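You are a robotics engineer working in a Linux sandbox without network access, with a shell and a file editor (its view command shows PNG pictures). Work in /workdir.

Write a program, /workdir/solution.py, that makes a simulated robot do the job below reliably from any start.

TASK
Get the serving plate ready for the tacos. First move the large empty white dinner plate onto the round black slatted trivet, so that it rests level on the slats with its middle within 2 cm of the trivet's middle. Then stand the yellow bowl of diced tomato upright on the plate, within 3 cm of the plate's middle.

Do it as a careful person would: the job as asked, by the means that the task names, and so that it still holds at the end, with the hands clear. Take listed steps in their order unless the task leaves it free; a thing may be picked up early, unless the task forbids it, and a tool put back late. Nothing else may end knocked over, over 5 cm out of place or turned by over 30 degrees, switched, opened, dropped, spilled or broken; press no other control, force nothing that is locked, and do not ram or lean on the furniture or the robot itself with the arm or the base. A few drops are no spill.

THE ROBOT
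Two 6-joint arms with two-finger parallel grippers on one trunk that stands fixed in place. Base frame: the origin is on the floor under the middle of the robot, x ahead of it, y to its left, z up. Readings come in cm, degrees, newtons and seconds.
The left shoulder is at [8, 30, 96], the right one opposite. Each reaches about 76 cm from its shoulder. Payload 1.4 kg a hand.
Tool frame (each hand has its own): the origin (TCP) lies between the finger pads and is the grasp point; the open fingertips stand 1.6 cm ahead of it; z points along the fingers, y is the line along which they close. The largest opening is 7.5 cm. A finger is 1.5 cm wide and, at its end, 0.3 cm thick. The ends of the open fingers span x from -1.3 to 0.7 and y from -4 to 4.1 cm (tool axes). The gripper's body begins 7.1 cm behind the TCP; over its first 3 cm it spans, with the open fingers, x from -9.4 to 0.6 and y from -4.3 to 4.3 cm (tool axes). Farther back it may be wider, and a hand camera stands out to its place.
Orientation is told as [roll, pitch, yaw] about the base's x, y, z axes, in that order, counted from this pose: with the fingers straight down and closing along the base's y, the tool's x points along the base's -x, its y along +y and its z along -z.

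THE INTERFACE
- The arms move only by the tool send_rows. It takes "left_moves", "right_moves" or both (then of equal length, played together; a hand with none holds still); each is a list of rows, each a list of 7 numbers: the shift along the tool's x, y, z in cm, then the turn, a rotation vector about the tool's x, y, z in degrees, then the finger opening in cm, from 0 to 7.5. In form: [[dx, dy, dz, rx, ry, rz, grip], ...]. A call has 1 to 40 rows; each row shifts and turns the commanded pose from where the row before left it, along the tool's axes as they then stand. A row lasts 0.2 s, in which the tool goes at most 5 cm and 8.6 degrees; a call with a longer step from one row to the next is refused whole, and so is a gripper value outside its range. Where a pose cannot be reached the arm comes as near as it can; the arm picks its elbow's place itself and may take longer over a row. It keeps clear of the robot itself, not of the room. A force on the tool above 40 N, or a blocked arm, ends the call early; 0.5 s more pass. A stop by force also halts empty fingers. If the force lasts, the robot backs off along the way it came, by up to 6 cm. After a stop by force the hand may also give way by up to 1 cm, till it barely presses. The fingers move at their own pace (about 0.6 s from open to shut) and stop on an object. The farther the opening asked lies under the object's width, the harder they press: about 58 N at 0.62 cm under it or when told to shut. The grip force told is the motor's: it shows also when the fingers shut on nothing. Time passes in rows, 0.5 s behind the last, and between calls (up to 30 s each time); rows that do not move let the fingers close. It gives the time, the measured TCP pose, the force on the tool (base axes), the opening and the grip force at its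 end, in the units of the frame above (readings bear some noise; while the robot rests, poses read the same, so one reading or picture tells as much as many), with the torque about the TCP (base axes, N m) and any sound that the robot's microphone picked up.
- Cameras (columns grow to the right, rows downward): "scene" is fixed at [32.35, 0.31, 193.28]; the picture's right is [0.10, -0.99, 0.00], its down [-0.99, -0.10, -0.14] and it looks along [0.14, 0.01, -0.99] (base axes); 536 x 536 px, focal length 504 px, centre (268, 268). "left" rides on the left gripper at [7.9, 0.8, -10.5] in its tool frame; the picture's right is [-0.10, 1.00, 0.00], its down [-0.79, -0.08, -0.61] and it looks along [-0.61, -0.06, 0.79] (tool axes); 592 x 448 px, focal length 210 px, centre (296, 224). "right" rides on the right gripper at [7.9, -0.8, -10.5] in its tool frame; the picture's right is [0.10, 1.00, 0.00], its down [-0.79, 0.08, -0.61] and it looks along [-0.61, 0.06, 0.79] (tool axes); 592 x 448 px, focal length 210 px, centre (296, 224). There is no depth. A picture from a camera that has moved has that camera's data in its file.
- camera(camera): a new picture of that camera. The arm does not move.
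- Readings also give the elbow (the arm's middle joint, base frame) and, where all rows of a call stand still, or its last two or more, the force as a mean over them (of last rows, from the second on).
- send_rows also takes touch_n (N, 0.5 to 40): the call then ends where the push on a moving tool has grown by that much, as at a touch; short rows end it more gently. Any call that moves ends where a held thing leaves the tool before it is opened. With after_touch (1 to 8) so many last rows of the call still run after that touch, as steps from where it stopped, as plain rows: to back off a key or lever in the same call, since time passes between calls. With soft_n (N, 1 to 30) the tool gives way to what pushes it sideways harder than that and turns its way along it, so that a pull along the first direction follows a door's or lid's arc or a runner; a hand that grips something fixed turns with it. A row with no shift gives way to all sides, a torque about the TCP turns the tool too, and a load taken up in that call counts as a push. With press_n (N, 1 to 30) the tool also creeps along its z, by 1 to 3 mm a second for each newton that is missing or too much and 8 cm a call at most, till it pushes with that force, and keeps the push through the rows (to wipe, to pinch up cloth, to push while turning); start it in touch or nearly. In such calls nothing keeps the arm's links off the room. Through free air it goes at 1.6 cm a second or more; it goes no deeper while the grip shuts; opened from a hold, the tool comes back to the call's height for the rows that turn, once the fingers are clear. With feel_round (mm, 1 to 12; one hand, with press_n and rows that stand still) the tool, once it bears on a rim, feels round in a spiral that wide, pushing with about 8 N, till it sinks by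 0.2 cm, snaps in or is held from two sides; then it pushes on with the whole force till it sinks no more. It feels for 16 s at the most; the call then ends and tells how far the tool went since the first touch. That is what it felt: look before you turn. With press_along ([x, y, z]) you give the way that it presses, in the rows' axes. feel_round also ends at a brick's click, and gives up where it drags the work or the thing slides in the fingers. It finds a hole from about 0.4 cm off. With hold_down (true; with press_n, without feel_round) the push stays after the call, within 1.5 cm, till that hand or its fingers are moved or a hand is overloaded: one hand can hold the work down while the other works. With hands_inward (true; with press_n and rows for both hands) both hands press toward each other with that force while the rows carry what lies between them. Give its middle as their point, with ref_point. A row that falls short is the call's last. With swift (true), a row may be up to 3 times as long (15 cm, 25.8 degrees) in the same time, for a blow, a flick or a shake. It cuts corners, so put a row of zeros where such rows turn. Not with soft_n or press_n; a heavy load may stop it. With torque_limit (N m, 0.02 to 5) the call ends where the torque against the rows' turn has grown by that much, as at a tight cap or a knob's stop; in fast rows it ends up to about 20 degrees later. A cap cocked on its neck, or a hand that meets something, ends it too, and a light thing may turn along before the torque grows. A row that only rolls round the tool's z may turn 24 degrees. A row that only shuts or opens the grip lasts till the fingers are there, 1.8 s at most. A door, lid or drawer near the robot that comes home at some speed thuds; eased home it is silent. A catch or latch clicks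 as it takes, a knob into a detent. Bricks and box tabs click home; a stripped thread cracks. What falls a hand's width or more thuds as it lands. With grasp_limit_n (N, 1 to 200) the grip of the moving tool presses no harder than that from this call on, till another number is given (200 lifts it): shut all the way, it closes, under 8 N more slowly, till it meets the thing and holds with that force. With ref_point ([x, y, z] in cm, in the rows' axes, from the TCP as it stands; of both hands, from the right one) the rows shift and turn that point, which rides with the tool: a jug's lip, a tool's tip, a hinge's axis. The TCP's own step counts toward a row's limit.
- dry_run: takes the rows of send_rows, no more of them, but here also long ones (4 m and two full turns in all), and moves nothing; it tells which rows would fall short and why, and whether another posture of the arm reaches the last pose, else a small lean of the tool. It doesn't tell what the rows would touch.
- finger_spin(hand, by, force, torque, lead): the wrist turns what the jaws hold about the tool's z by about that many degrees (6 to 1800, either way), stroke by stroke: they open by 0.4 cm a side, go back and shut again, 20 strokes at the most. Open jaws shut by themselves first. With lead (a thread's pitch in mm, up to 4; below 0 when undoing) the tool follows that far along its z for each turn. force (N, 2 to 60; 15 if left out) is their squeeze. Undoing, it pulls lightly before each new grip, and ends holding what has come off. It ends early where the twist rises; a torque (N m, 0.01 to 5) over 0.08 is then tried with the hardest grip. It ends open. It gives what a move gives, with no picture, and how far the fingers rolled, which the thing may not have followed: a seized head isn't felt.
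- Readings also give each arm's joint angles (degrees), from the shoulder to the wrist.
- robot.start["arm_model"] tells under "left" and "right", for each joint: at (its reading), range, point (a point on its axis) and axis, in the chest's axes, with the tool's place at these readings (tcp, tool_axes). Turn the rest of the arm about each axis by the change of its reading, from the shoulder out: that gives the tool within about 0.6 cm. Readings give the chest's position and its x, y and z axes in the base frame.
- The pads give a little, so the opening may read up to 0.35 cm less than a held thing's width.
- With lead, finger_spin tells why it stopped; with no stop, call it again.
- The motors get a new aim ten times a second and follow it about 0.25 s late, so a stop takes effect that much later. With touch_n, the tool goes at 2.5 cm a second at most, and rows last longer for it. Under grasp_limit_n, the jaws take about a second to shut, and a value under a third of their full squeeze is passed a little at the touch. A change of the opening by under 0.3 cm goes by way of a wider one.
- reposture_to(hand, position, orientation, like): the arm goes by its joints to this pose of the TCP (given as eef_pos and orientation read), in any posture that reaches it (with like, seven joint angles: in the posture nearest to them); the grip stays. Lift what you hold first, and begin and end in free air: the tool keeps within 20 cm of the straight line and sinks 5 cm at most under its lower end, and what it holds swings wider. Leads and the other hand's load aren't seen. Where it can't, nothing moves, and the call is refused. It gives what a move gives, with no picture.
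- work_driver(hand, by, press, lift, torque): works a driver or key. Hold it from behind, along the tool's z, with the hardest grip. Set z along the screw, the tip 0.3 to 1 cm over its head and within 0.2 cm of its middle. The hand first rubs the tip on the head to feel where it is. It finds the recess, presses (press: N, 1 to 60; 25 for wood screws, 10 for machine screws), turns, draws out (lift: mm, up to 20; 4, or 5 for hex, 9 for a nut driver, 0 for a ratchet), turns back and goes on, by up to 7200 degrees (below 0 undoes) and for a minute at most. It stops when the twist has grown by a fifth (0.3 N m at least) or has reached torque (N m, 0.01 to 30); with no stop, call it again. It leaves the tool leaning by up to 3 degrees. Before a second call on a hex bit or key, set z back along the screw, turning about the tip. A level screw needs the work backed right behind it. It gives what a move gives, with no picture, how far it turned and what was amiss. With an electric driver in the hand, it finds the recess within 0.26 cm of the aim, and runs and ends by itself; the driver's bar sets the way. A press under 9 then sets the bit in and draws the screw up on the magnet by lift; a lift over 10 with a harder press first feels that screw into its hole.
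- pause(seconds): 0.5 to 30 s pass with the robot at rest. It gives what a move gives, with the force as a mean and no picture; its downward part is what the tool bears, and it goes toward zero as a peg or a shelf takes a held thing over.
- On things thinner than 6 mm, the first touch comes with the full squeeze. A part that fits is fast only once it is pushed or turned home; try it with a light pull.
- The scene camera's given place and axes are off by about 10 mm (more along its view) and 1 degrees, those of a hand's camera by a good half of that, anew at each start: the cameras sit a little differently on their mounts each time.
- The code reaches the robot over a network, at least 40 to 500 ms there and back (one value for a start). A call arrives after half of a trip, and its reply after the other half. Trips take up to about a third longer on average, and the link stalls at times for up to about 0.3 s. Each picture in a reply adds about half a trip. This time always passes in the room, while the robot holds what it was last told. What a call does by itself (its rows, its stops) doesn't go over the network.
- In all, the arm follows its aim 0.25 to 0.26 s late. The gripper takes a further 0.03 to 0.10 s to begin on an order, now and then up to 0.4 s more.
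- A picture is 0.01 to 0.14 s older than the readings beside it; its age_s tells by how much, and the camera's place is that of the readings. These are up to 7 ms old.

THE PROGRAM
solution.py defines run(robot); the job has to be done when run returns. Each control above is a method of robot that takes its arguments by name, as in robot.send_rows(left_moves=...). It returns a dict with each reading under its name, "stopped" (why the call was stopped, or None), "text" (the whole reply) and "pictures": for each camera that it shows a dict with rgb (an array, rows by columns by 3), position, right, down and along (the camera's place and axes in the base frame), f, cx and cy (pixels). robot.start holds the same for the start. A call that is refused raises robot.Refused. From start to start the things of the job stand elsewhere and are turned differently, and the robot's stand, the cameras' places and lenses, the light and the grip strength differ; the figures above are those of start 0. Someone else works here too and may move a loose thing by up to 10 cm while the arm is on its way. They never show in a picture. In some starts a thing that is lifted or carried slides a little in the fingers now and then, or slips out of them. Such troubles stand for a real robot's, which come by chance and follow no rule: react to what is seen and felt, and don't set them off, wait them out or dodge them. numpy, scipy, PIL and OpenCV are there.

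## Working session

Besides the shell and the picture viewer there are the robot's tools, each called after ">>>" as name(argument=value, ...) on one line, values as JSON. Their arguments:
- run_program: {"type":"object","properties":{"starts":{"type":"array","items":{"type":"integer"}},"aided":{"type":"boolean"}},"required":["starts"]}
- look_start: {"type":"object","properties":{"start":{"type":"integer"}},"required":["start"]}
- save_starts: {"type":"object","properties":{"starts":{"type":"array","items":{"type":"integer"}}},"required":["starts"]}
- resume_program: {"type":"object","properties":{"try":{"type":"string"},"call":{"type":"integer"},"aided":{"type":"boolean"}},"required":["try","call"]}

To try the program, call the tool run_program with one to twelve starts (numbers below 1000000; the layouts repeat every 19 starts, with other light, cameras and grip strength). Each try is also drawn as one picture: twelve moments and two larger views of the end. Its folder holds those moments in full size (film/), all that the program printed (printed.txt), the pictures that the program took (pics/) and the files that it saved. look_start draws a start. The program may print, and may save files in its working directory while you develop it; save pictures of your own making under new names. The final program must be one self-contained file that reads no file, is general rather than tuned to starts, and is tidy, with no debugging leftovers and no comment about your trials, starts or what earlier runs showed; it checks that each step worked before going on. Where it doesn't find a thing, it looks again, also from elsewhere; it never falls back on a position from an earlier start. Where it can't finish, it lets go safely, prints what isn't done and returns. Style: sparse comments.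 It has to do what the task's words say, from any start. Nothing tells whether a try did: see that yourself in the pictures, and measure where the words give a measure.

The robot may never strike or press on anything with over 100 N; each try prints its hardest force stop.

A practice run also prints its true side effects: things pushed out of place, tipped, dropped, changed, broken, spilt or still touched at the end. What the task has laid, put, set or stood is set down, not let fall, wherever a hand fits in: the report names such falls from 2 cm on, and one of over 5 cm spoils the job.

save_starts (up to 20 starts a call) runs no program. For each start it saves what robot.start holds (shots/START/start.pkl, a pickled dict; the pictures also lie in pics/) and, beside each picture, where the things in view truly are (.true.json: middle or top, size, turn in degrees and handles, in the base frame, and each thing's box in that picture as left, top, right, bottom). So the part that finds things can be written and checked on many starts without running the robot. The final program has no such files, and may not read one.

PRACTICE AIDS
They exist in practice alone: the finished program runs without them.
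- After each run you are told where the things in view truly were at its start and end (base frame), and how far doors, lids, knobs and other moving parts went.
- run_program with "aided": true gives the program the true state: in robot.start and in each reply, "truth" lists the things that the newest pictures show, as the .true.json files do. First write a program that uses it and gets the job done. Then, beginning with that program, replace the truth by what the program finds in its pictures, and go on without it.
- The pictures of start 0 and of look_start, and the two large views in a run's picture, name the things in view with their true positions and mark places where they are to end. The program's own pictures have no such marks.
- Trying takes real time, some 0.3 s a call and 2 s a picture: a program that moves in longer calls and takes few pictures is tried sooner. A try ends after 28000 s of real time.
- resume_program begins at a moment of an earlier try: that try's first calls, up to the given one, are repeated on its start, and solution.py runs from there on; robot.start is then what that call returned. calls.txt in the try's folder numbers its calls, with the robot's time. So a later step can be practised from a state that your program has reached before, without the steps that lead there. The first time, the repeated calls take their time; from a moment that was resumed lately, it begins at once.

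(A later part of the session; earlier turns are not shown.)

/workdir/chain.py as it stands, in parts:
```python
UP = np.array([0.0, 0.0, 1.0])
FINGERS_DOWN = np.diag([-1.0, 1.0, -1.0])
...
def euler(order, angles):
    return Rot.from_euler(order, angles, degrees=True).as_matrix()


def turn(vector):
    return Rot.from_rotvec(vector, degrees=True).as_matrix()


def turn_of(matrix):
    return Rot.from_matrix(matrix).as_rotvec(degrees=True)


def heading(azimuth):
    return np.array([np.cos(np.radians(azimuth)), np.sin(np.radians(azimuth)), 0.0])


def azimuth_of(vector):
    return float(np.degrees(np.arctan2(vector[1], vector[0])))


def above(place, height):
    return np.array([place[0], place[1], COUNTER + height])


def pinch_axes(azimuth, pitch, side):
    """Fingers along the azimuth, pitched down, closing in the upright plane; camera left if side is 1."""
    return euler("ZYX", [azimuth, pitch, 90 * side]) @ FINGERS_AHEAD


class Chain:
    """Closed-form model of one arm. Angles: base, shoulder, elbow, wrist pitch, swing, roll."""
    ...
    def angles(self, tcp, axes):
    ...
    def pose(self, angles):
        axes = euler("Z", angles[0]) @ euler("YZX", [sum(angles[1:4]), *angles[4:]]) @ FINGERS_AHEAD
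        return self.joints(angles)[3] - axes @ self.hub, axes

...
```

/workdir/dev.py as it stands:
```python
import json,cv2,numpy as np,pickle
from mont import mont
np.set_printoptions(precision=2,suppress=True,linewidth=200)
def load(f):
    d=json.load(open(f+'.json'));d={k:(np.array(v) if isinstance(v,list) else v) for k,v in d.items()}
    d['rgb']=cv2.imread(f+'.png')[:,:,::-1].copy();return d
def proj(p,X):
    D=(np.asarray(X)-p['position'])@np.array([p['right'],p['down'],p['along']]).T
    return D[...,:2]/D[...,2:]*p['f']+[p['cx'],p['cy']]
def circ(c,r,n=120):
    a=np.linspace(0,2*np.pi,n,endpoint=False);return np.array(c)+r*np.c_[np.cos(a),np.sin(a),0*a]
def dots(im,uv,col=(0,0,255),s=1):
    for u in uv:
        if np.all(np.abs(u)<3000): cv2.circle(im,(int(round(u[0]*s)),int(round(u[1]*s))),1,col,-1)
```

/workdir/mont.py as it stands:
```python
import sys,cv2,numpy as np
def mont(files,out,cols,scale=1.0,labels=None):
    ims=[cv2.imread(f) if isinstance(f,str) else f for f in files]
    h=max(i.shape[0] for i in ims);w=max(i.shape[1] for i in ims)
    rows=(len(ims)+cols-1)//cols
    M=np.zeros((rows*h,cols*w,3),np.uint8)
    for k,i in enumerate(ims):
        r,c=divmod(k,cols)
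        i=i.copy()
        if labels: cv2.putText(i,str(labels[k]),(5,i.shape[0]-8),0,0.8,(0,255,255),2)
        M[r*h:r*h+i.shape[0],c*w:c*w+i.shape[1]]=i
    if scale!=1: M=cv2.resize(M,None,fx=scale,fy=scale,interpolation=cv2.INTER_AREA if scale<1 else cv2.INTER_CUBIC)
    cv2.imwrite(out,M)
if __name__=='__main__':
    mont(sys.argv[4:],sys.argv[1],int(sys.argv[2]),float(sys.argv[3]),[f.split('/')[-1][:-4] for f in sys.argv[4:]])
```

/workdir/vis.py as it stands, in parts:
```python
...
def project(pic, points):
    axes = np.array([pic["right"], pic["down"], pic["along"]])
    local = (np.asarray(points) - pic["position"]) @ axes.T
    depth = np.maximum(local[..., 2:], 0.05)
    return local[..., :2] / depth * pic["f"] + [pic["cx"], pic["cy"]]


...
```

View /workdir/a.png

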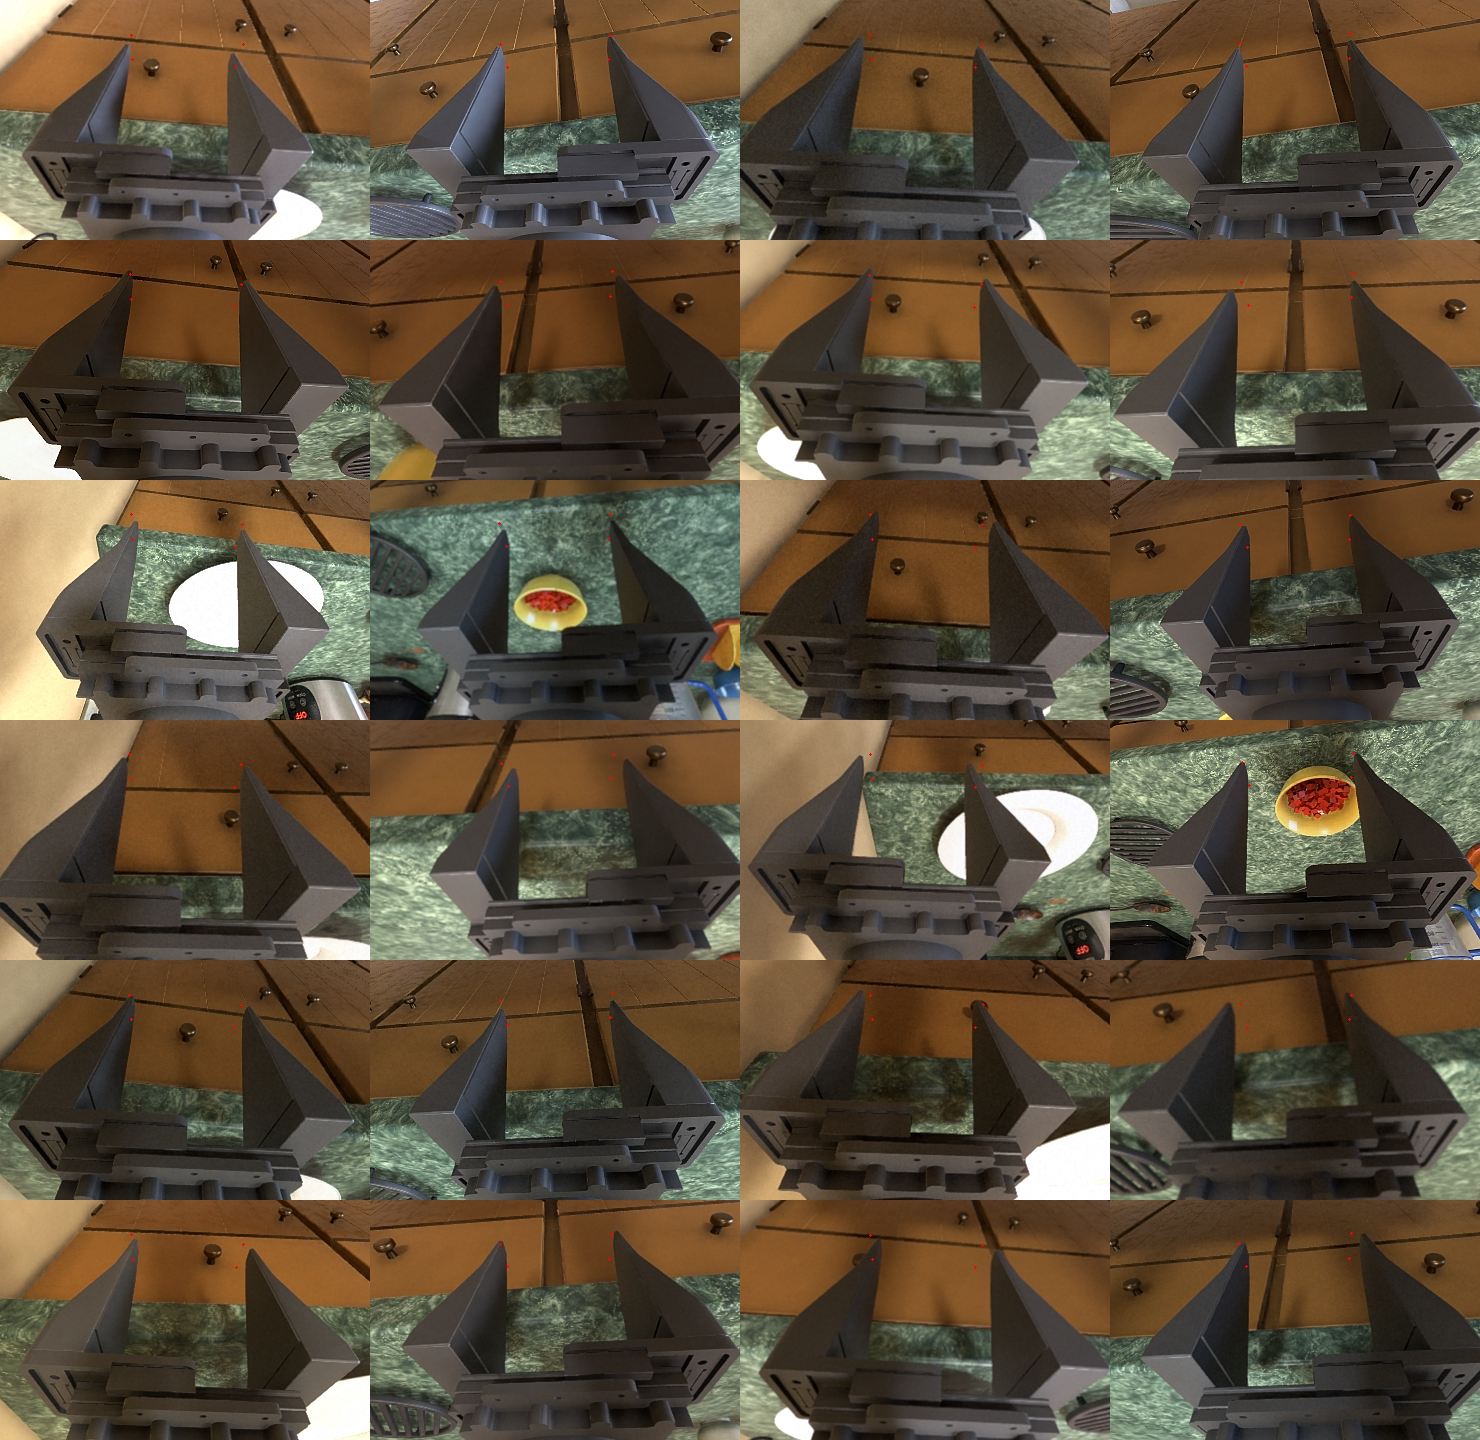

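```bash
cd /workdir; cat > arm.py <<'E'
class Stopped(Exception):
    """A move ended early."""


class Arm:
    def __init__(self, robot, name):
        self.robot, self.name = robot, name
        self.outward = 1 if name == "left" else -1
        self.chain = Chain(robot.start["arm_model"][name], np.array(robot.start["chest position"]))
        self.read(robot.start)
        self.aim = self.tcp, self.axes
        self.grip = min(self.width, 7.5)

    def read(self, reply):
        self.reply = reply
        self.tcp = np.array(reply[self.name + "_eef_pos"])
        self.axes = euler("xyz", reply[self.name + "_orientation"]) @ FINGERS_DOWN
        self.width = reply[self.name + "_grip_width"]

    def follow(self, path, step=3.0, swing=7.0, dwell=0, **options):
        """Go through (tcp, axes[, grip]) poses on straight lines."""
        rows = []
        for tcp, axes, *grip in path:
            shift, spin = tcp - self.aim[0], turn_of(self.aim[1].T @ axes)
            count = int(max(np.linalg.norm(shift) / step, np.linalg.norm(spin) / swing)) + 1
            grips = np.linspace(self.grip, grip[0] if grip else self.grip, count + 1)[1:]
            for i in range(count):
                local = (self.aim[1] @ turn(spin * i / count)).T @ shift / count
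                rows.append([float(v) for v in (*local, *spin / count, grips[i])])
            self.aim, self.grip = (tcp, axes), float(grips[-1])
        rows += [[0.0] * 6 + [self.grip]] * dwell
        for first in range(0, len(rows), 40):
            reply = self.robot.send_rows(**{self.name + "_moves": rows[first:first + 40]}, **options)
            self.read(reply)
            if reply["stopped"]:
                print(reply["text"])
                self.aim = self.tcp, self.axes
                raise Stopped(reply["stopped"])

    def sweep(self, tcp, axes, grip):
        """Go to a pose by the joints, which keeps large turns within their ranges."""
        begin, end = self.chain.angles(*self.aim), self.chain.angles(tcp, axes)
        count = int(np.abs(end - begin).max() / 5) + 1
        floor = min(self.aim[0][2], tcp[2])
        path = [self.chain.pose(angles) for angles in np.linspace(begin, end, count + 1)[1:]]
        self.follow([(np.array([*p[:2], max(p[2], floor)]), a, grip) for p, a in path], step=4.5, swing=8.4)
E
cat > dbg.py <<'E'
import pickle
np.set_printoptions(precision=2,suppress=True,linewidth=200)
LOG=[];TR={}
def note(r):
    for x in r.get('truth',[]): TR[x['name']]=x
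def snap(a,tag,cam=None,show=None):
    cam=cam or a.name
    r=a.robot.camera(camera=cam);note(r)
    LOG.append(dict(tag=tag,cam=cam,pic=r['pictures'][cam],tcp=a.tcp,axes=a.axes,w=a.width,truth=dict(TR),aim=a.aim))
    pickle.dump(LOG,open('log.pkl','wb'))
    if show: x=TR[show];print('   ',tag,x['centre'],x['tilt'],x['foot_top_z'])
def st(a,tag=''):
    print(tag,a.name,a.reply['clock'],a.tcp,'err',a.tcp-a.aim[0],'dq',a.chain.angles(a.tcp,a.axes)-a.chain.angles(*a.aim),'p %.1f'%np.degrees(np.arcsin(-a.axes[2,2])),'F',a.reply[a.name+'_ft_force'],'w',a.width,a.reply[a.name+'_finger_force'])
def where(n): return np.array(TR[n]['centre'][:2])
E
cat > e4.py <<'E'
def run(robot):
    note(robot.start)
    L,R=Arm(robot,'left'),Arm(robot,'right')
    for a in (L,R): a.follow([(above(a.tcp,13),a.axes)])
    R.sweep(np.array([36,-40,110.]),pinch_axes(-60,10,-1),7.5)
    R.sweep(np.array([30,-46,115.]),pinch_axes(-75,0,-1),7.5)
    for g in (7.5,5,2.5,0):
        R.follow([(*R.aim,g)],dwell=2);snap(R,'wall')
    R.sweep(np.array([30,-28,104.]),pinch_axes(-25,35,-1),7.5)
    snap(L,'s','scene')
    b=where('tomato bowl');az=azimuth_of(b-L.chain.base[:2]);u=heading(az);A=pinch_axes(az,72,-1)
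    L.sweep(above(b,15)-9*u,A,7.5);snap(L,'b1');snap(L,'s','scene')
    b=where('tomato bowl')
    L.follow([(above(b,9)-6.8*u,A,2.6)]);snap(L,'b2')
    b=where('tomato bowl')
    L.follow([(above(b,9)-6.8*u,A,2.6)])
    R.sweep(np.array([62,8,104.]),pinch_axes(50,20,1),7.5)
    R.follow([(np.array([62,8,95.]),pinch_axes(50,5,1),0)])
    L.follow([(above(b,4.6)-5.4*u,A,2.6)],step=1);st(L);snap(L,'b3');snap(R,'side',show='tomato bowl')
    L.follow([(*L.aim,0)],dwell=3);st(L);snap(L,'b4');snap(R,'side',show='tomato bowl')
    for i in range(3):
        L.follow([(L.aim[0]+2*UP,A)],step=1);st(L);snap(R,'side',show='tomato bowl')
    snap(L,'b5')
    robot.pause(seconds=10);snap(R,'side',show='tomato bowl')
    L.follow([(L.aim[0]-6*UP,A)],step=1);st(L);snap(R,'side',show='tomato bowl')
    L.follow([(*L.aim,2.6)],dwell=3);L.follow([(above(b,9)-6.8*u,A,2.6)]);snap(R,'side',show='tomato bowl')
E
cat vis.py chain.py arm.py dbg.py e4.py > solution.py
```

```text
(no output)
```

>>> run_program(starts=[0], aided=true)

```text
start 0: the program ran to its end; ended at 65 s after 42 calls; force stops 0; side effects: none; picture: runs/008_start0/film.png
truly, at the start (base frame, cm): dinner plate middle [52.1, -25.7, 91.2], turned 10.0 degrees; trivet middle [49.3, 6.3, 90.8], turned -169.0 degrees; tomato bowl middle [64.2, 26.3, 92.6], turned 43.0 degrees; packet drawer middle [59.6, -33.9, 74.2], slid to 0.0 (shut 0.0, open 34.0); utensil drawer middle [59.6, 50.6, 74.2], slid to 0.0 (shut 0.0, open 34.0); linen drawer middle [59.6, 8.4, 74.2], slid to 0.0 (shut 0.0, open 34.0)
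truly, at the end (base frame, cm): dinner plate middle [52.1, -25.7, 91.2], turned 10.0 degrees; trivet middle [49.3, 6.3, 90.8], turned -169.0 degrees; tomato bowl middle [63.4, 25.8, 92.6], turned 38.0 degrees; lid release button middle [83.5, 13.0, 102.8], slid to -0.0 (shut 0.0, open 0.4); potato wedge bag middle [85.8, 32.1, 92.0]; inner pot middle [92.5, 6.8, 99.8], turned -124.0 degrees; rice cooker middle [93.0, 6.4, 98.2], turned -124.0 degrees; small bowl middle [72.0, 54.5, 92.0], turned -90.0 degrees; cooking spoon middle [80.5, -26.5, 91.5], turned 68.0 degrees
truly, parts that move: packet drawer slides from 0 (shut) to 340 (open) mm: 0 at the start, 0 to 0 on the way, 0 at the end; utensil drawer slides from 0 (shut) to 340 (open) mm: 0 at the start, 0 to 0 on the way, 0 at the end; linen drawer slides from 0 (shut) to 340 (open) mm: 0 at the start, 0 to 0 on the way, 0 at the end; lid release button slides from 0 (shut) to 4 (open) mm: -0 at the start, -0 to -0 on the way, -0 at the end
 left 38.1 [58.78 26.63 95.47] err [-0.03 -0.01  0.87] dq [-0.01 -0.56 -0.85  0.81 -0.    0.14] p 71.4 F [6.2, 0.3, 4.0] w 2.62 0.1
    side [64.2, 26.3, 92.6] 0 [90.0, 95.1]
 left 40.7 [58.74 26.71 95.21] err [-0.07  0.07  0.61] dq [ 0.04 -0.7  -0.05  0.25  0.12  0.13] p 71.5 F [1.4, 0.3, 1.7] w 0.53 57.6
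    side [64.0, 25.9, 92.8] 4 [89.6, 95.9]
 left 42.9 [57.9  26.61 95.64] err [-0.91 -0.03 -0.96] dq [-0.08  0.23  1.07  1.39  0.22  0.14] p 74.7 F [-10.5, -0.3, -6.6] w 0.53 58.4
    side [63.0, 26.0, 92.8] 1 [90.1, 95.5]
 left 44.6 [58.02 26.65 97.67] err [-0.79  0.01 -0.93] dq [-0.04  0.29  0.94  1.36  0.23  0.08] p 74.6 F [-8.6, -0.7, -4.6] w 0.53 58.2
    side [63.1, 26.0, 94.8] 1 [92.1, 97.5]
 left 46.5 [57.72 26.69 98.49] err [-1.09  0.05 -2.11] dq [ 0.02 -0.04  4.17  0.67  0.21  0.14] p 76.8 F [-3.1, 0.1, -3.4] w 0.53 57.6
    side [63.6, 26.0, 97.4] 2 [94.5, 100.2]
    side [62.8, 26.0, 95.7] 1 [93.0, 98.3]
 left 60.7 [58.51 26.54 96.18] err [-0.3  -0.1   1.58] dq [ 0.04 -1.67 -0.37  1.08 -0.46  0.15] p 71.0 F [-5.3, -0.4, 3.2] w 0.52 58.0
    side [63.1, 25.8, 92.7] 4 [89.7, 95.8]
    side [63.4, 25.8, 92.6] 0 [90.0, 95.1]
```

```bash
cd /workdir; ls runs/006_start0; python3 -c "
from dev import *
G=pickle.load(open('runs/006_start0/log.pkl','rb'))
im=lambda e:e['pic']['rgb'][:,:,::-1].copy()
mont([im(e)[:448] for e in G if e['tag'][0]=='b']+[im(e)[:448] for e in G if e['tag']=='s'][1:],'a.png',3,0.9)
mont([cv2.rotate(im(e),2)[130:370,40:300] for e in G if e['tag']=='side'][:6],'b.png',3,1.8)
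mont([im(e)[180:390,110:450] for e in G if e['tag']=='wall'],'c.png',2,2.3)
"
```

```text
ls: cannot access 'runs/006_start0': No such file or directory
Traceback (most recent call last):
  File "<string>", line 3, in <module>
    G=pickle.load(open('runs/006_start0/log.pkl','rb'))
                  ~~~~^^^^^^^^^^^^^^^^^^^^^^^^^^^^^^^^
FileNotFoundError: [Errno 2] No such file or directory: 'runs/006_start0/log.pkl'
```

View /workdir/a.png

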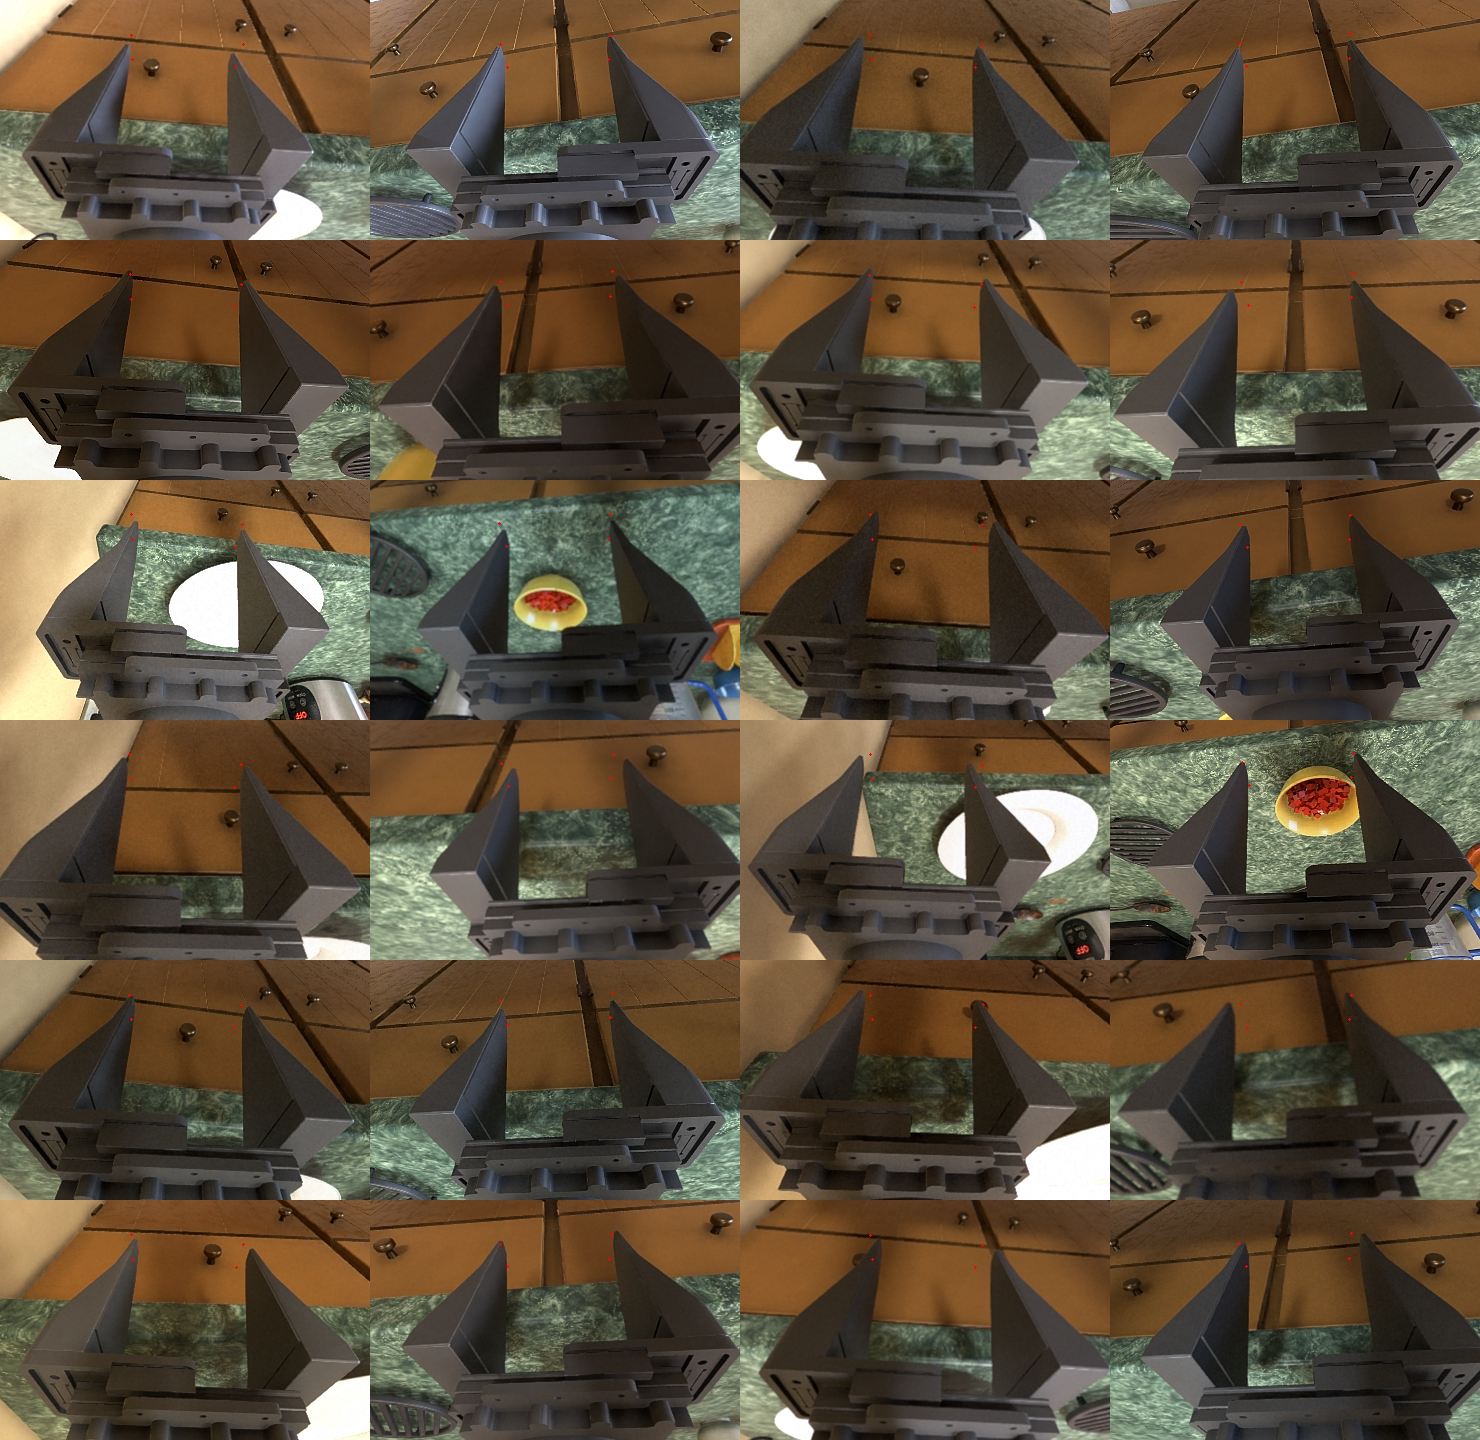

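View /workdir/b.png

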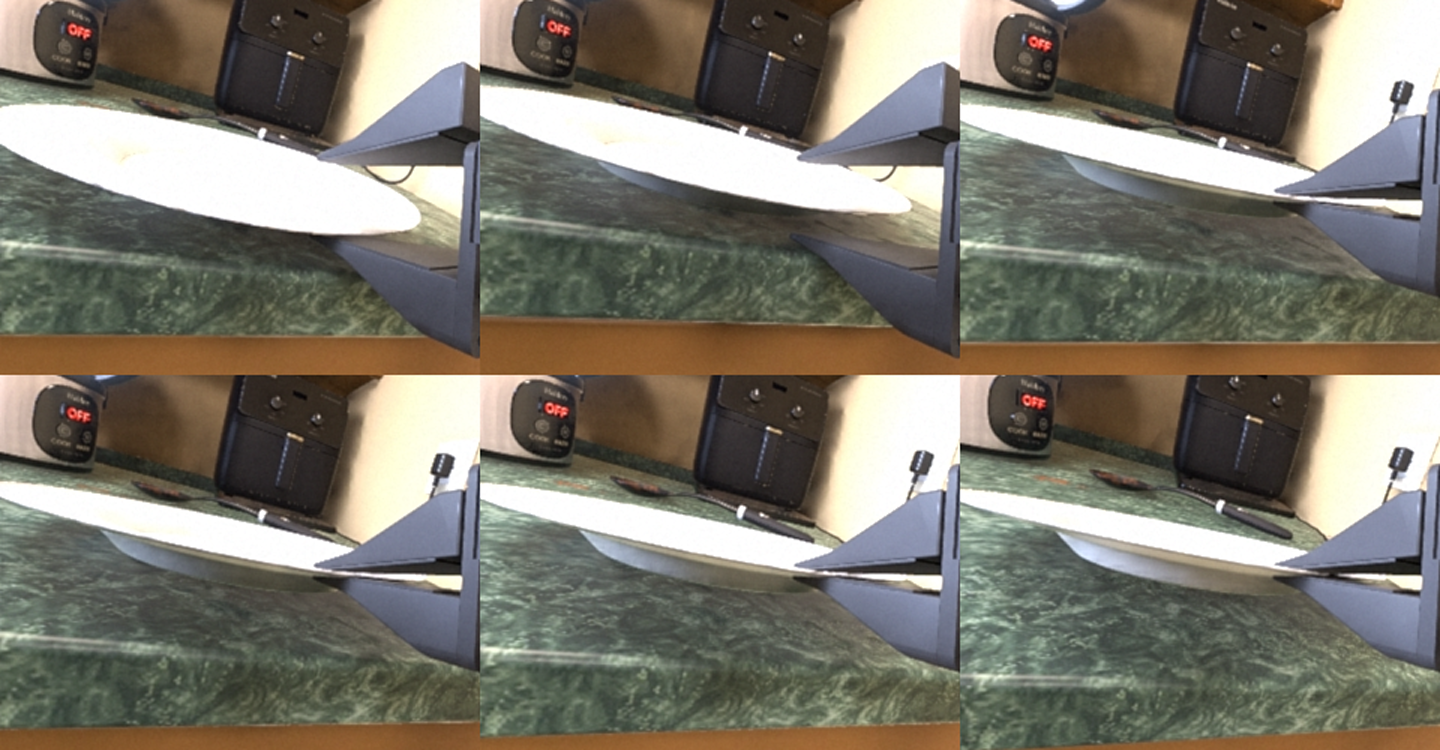

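View /workdir/c.png

```text
The path /workdir/c.png does not exist. Please provide a valid path.
```

```bash
cd /workdir; python3 -c "
from dev import *
G=pickle.load(open('runs/008_start0/log.pkl','rb'))
im=lambda e:e['pic']['rgb'][:,:,::-1].copy()
S=[e for e in G if e['tag']=='side']
mont([im(e) for e in G if e['tag'] in('b1','b2','b4')]+[cv2.resize(cv2.rotate(im(e),2)[130:354,20:316],None,fx=2,fy=2) for e in (S[0],S[1],S[3])],'a.png',3,0.75)
mont([im(e)[190:370,120:440] for e in G if e['tag']=='wall'][:3:2],'c.png',1,3)
"
```

```text
(no output)
```

View /workdir/a.png

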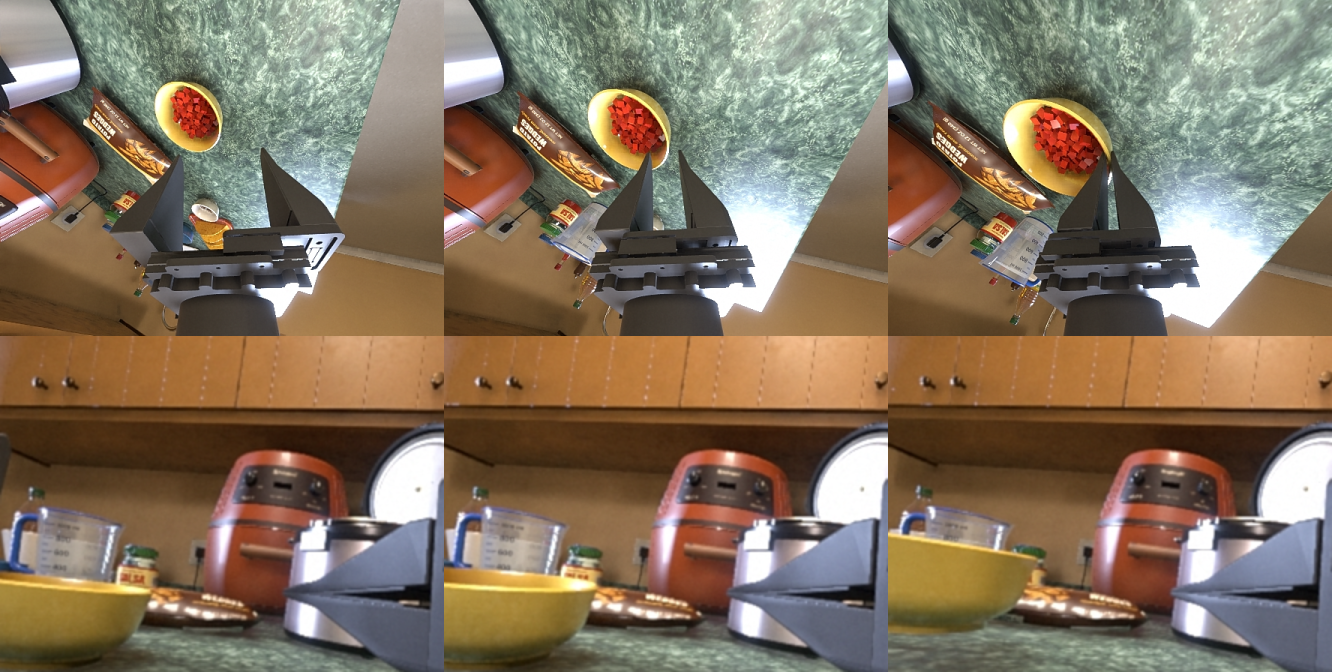

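View /workdir/c.png

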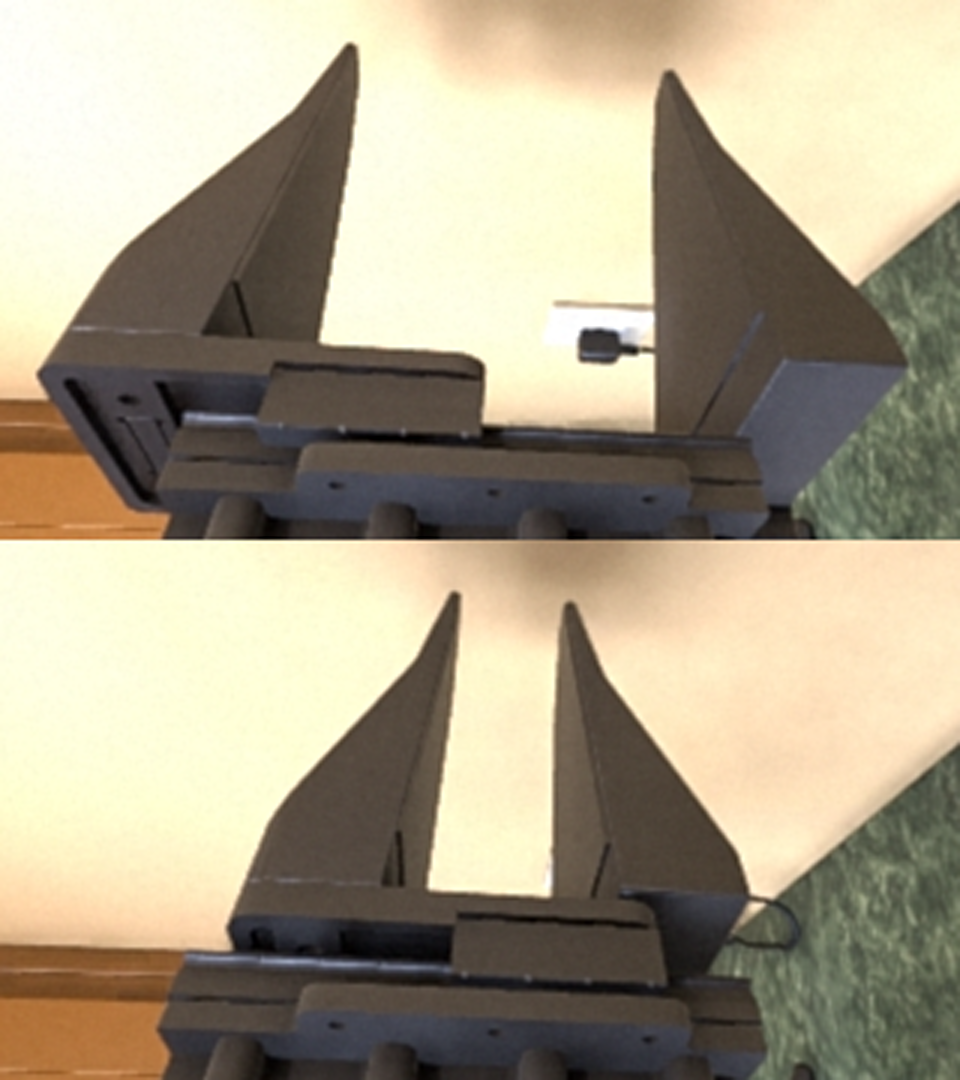

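```bash
cd /workdir; cat > t4.py <<'E'
from dev import *
from vis import *
exec(open('chain.py').read())
G=[e for e in pickle.load(open('runs/008_start0/log.pkl','rb')) if e['tag']=='wall'][:3]
print([e['w'] for e in G])
s=np.arange(-.75,.75,.001)
for ang in np.arange(33,57,1.0):
    d=np.array([-np.sin(np.radians(ang)),0,np.cos(np.radians(ang))]);E=[]
    for e in G:
        p=e['pic'];c=e['axes'].T@(p['position']-e['tcp'])
        X=e['tcp']+(c+10*(d+np.outer(s,[0,1,0])))@e['axes'].T
        uv=project(p,X)-.5;v=ndimage.map_coordinates(p['rgb'][...,0].astype(float),uv.T[::-1],order=1)-165
        k=np.nonzero(v[1:]*v[:-1]<0)[0];E.append(s[k]+.0005)
    if all(len(x)==4 for x in E):
        E=np.array(E);w=np.array([e['w'] for e in G])
        di=1/np.polyfit(w,E[:,2]-E[:,1],1)[0];do=1/np.polyfit(w,E[:,3]-E[:,0],1)[0]
        print(ang,'in',(c+di*d)[[0,2]],(c[1]+di*E[:,[1,2]]+np.outer(w,[.5,-.5])).mean(0),'out',(c+do*d)[[0,2]],(c[1]+do*E[:,[0,3]]+np.outer(w,[.5,-.5])).mean(0))
print(c)
E
python3 t4.py
```

```text
[7.5, 5.0, 2.5]
34.0 in [-0.69  2.32] [-0.34 -0.32] out [-0.77  2.43] [-0.64  0.04]
35.0 in [-1.05  2.36] [-0.34 -0.32] out [-0.75  1.93] [-0.73  0.11]
36.0 in [-1.42  2.4 ] [-0.35 -0.28] out [-0.73  1.46] [-0.79  0.17]
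37.0 in [-1.76  2.4 ] [-0.37 -0.28] out [-0.73  1.04] [-0.88  0.24]
38.0 in [-1.95  2.19] [-0.37 -0.27] out [-0.71  0.6 ] [-0.95  0.3 ]
39.0 in [-2.11  1.94] [-0.37 -0.27] out [-0.71  0.21] [-1.02  0.37]
40.0 in [-2.32  1.76] [-0.38 -0.28] out [-0.7  -0.17] [-1.1   0.44]
41.0 in [-2.5   1.54] [-0.38 -0.29] out [-0.72 -0.51] [-1.24  0.58]
42.0 in [-2.71  1.36] [-0.37 -0.28] out [-0.67 -0.91] [-1.38  0.71]
43.0 in [-2.88  1.13] [-0.39 -0.28] out [-0.68 -1.23] [-1.51  0.84]
44.0 in [-3.11  0.98] [-0.4  -0.27] out [-0.64 -1.58] [-1.64  0.97]
45.0 in [-3.21  0.68] [-0.4  -0.29] out [-0.65 -1.88] [-1.77  1.1 ]
[  7.91  -0.79 -10.44]
```

```bash
cd /workdir; python3 - <<'E'
s=open('t4.py').read()
s=s.replace("    if all(len(x)==4 for x in E):\n        E=np.array(E)","    if ang>45: E=[x[np.abs(x[None]-q[:,None]).argmin(1)] for x,q in zip(E,prev)]\n    if all(len(x)==4 for x in E):\n        prev=E=np.array(E)").replace("print(ang,","ang>44 and print(ang,").replace("33,57","33,64")
exec(s)
E
```

```text
[7.5, 5.0, 2.5]
45.0 in [-3.21  0.68] [-0.4  -0.29] out [-0.65 -1.88] [-1.77  1.1 ]
46.0 in [-3.4   0.48] [-0.4  -0.27] out [-0.65 -2.17] [-1.9   1.22]
47.0 in [-3.62  0.32] [-0.43 -0.25] out [-0.63 -2.47] [-2.02  1.34]
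48.0 in [-3.77  0.08] [-0.44 -0.25] out [-0.63 -2.75] [-2.13  1.45]
49.0 in [-3.99 -0.09] [-0.46 -0.23] out [-0.64 -3.  ] [-2.26  1.58]
50.0 in [-4.13 -0.33] [-0.46 -0.23] out [-0.66 -3.25] [-2.37  1.69]
51.0 in [-4.31 -0.54] [-0.47 -0.22] out [-0.63 -3.52] [-2.47  1.78]
52.0 in [-4.48 -0.76] [-0.48 -0.21] out [-0.6  -3.79] [-2.55  1.86]
53.0 in [-4.72 -0.92] [-0.52 -0.18] out [-21.89  12.02] [-13.47  10.96]
54.0 in [-4.85 -1.17] [-0.51 -0.18] out [-25.52  13.85] [-15.53  12.91]
55.0 in [-5.13 -1.31] [-0.54 -0.16] out [-30.37  16.36] [-18.18  15.48]
56.0 in [-5.12 -1.65] [-0.52 -0.19] out [-31.19  15.94] [-18.6   10.65]
57.0 in [-5.4  -1.79] [-0.55 -0.15] out [-32.8  16. ] [-19.45  11.12]
58.0 in [-5.59 -2.  ] [-0.57 -0.34] out [-34.49  16.06] [-20.38  11.  ]
59.0 in [-5.87 -2.16] [-0.59 -0.34] out [-2.78 -4.02] [-3.86 -1.  ]
60.0 in [ 17.16 -15.78] [ 2.37 -6.32] out [-30.75  11.88] [-18.4    9.38]
61.0 in [-9.44 -0.82] [ 0.65 -2.68] out [ 2.81 -7.61] [-0.95 -3.11]
62.0 in [-9.68 -1.09] [ 0.64 -2.7 ] out [ 2.79 -7.72] [-0.96 -3.12]
63.0 in [-9.91 -1.36] [ 0.62 -2.72] out [ 2.77 -7.82] [-0.98 -3.13]
[  7.91  -0.79 -10.44]
```

```bash
cd /workdir; cat > hand.py <<'E'
# One finger's outline as the hand camera sees it (tool axes; y counts outward from the pad).
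FINGER = np.array([[-5.0, 0.16, -1.35], [-1.8, 0.04, 2.35], [-0.73, 0.05, 2.62], [-0.75, 0.28, 2.62],
                   [-0.70, 0.75, -0.1], [-0.63, 2.12, -3.52]])


def sample(image, uv):
    uv = np.asarray(uv, np.float32) - 0.5
    return cv2.remap(image, uv[..., 0], uv[..., 1], cv2.INTER_LINEAR, borderMode=cv2.BORDER_REPLICATE)


def in_tool(pic, tcp, axes, width):
    """A hand camera's picture with the camera's place and axes told in the tool frame."""
    local = {key: axes.T @ np.asarray(pic[key]) for key in ("right", "down", "along")}
    return {**pic, **local, "position": axes.T @ (np.asarray(pic["position"]) - tcp), "width": width}


def finger_outline(width, sign):
    return (FINGER + [0, width / 2, 0]) * [1, sign, 1]


def normals_of(uv, ahead):
    along = ahead - uv
    return along[:, ::-1] * [1, -1] / (np.linalg.norm(along, axis=1, keepdims=True) + 1e-9)


def outline_match(view, shifts):
    """How well the fingers' outline lies on edges, for each shift of the camera."""
    points, ahead = [], []
    for sign in (-1, 1):
        outline = finger_outline(view["width"], sign)
        for a, b, count in zip(outline, outline[1:], (14, 2, 2, 7, 12)):
            parts = (np.arange(count)[:, None] + 0.5) / count
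            points += list(a + parts * (b - a))
            ahead += list(a + (parts + 0.01) * (b - a))
    normals = normals_of(project(view, points), project(view, ahead))
    smooth = cv2.GaussianBlur(np.log(np.asarray(view["rgb"], np.float32) + 25), (0, 0), 1.1)
    smooth = 2 * smooth - smooth.mean(-1, keepdims=True)
    gv, gu = np.gradient(smooth, axis=(0, 1))
    uv = project(view, np.array(points) - shifts[:, None])
    gu, gv = sample(gu, uv), sample(gv, uv)
    across = np.linalg.norm(gu * normals[:, :1] + gv * normals[:, 1:], axis=-1)
    along = np.linalg.norm(gu * normals[:, 1:] - gv * normals[:, :1], axis=-1)
    return ((across - along) / (across + along + 0.1)).mean(1)


def mount_shift(views):
    """Where the hand camera really sits, from where the fingers show in its pictures."""
    axes = np.array([views[0][key] for key in ("right", "down", "along")])
    best = np.zeros(3)
    for step, count in ((0.14, 11), (0.04, 4)):
        grid = np.mgrid[-count:count + 1, -count:count + 1, -count:count + 1].reshape(3, -1).T
        shifts = best + grid * [step, step, 2 * step] @ axes
        score = np.mean([outline_match(view, shifts) for view in views], axis=0)
        best = shifts[np.argmax(score)]
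    return best, float(score.max())
E
cat > t5.py <<'E'
from dev import *
from vis import *
exec(open('chain.py').read());exec(open('hand.py').read())
import time
A={'right':[],'left':[]};o=[];t=time.time()
for s in range(59):
  d=pickle.load(open(f'shots/{s}/start.pkl','rb'))
  for side in A:
    v=in_tool(d['pictures'][side],np.array(d[side+'_eef_pos']),euler('xyz',d[side+'_orientation'])@FINGERS_DOWN,7.5)
    b,sc=mount_shift([v]);ax=np.array([v[k] for k in('right','down','along')]);A[side].append([*b,*(ax@b),sc,*v['position']])
    im=v['rgb'][:,:,::-1].copy()
    for g in(-1,1): dots(im,project(v,finger_outline(7.5,g)-b)-.5)
    o.append((sc,im[180:340,130:460]))
print(time.time()-t)
for k,a in A.items(): a=np.array(a);print(k,a.mean(0),np.median(a,0),a.std(0),a.min(0),a.max(0),sep='\n')
o.sort(key=lambda x:x[0]);mont([x[1] for x in o[:12]],'a.png',4,1,['%.2f'%x[0] for x in o])
E
python3 t5.py
```

```text
12.831835508346558
right
[ -1.25  -0.04   0.76  -0.16   0.51   1.36   0.56   7.92  -0.77 -10.46]
[ -1.31  -0.08   0.75  -0.18   0.56   1.4    0.57   7.92  -0.76 -10.47]
[0.47 0.39 0.56 0.4  0.29 0.67 0.04 0.03 0.04 0.03]
[ -2.54  -0.84  -0.58  -1.02  -0.24  -0.24   0.39   7.85  -0.85 -10.51]
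[  0.02   1.21   1.84   1.08   1.14   2.72   0.61   8.    -0.69 -10.33]
left
[ -1.12  -0.01   0.94   0.1    0.3    1.43   0.56   7.9    0.78 -10.59]
[ -1.03  -0.01   0.87   0.08   0.22   1.48   0.57   7.88   0.78 -10.6 ]
[0.49 0.34 0.68 0.34 0.36 0.76 0.05 0.08 0.08 0.03]
[ -2.65  -0.83  -0.4   -0.76  -0.42  -0.12   0.46   7.77   0.65 -10.65]
[ -0.01   0.7    2.27   0.84   1.12   3.4    0.64   8.07   0.92 -10.47]
```

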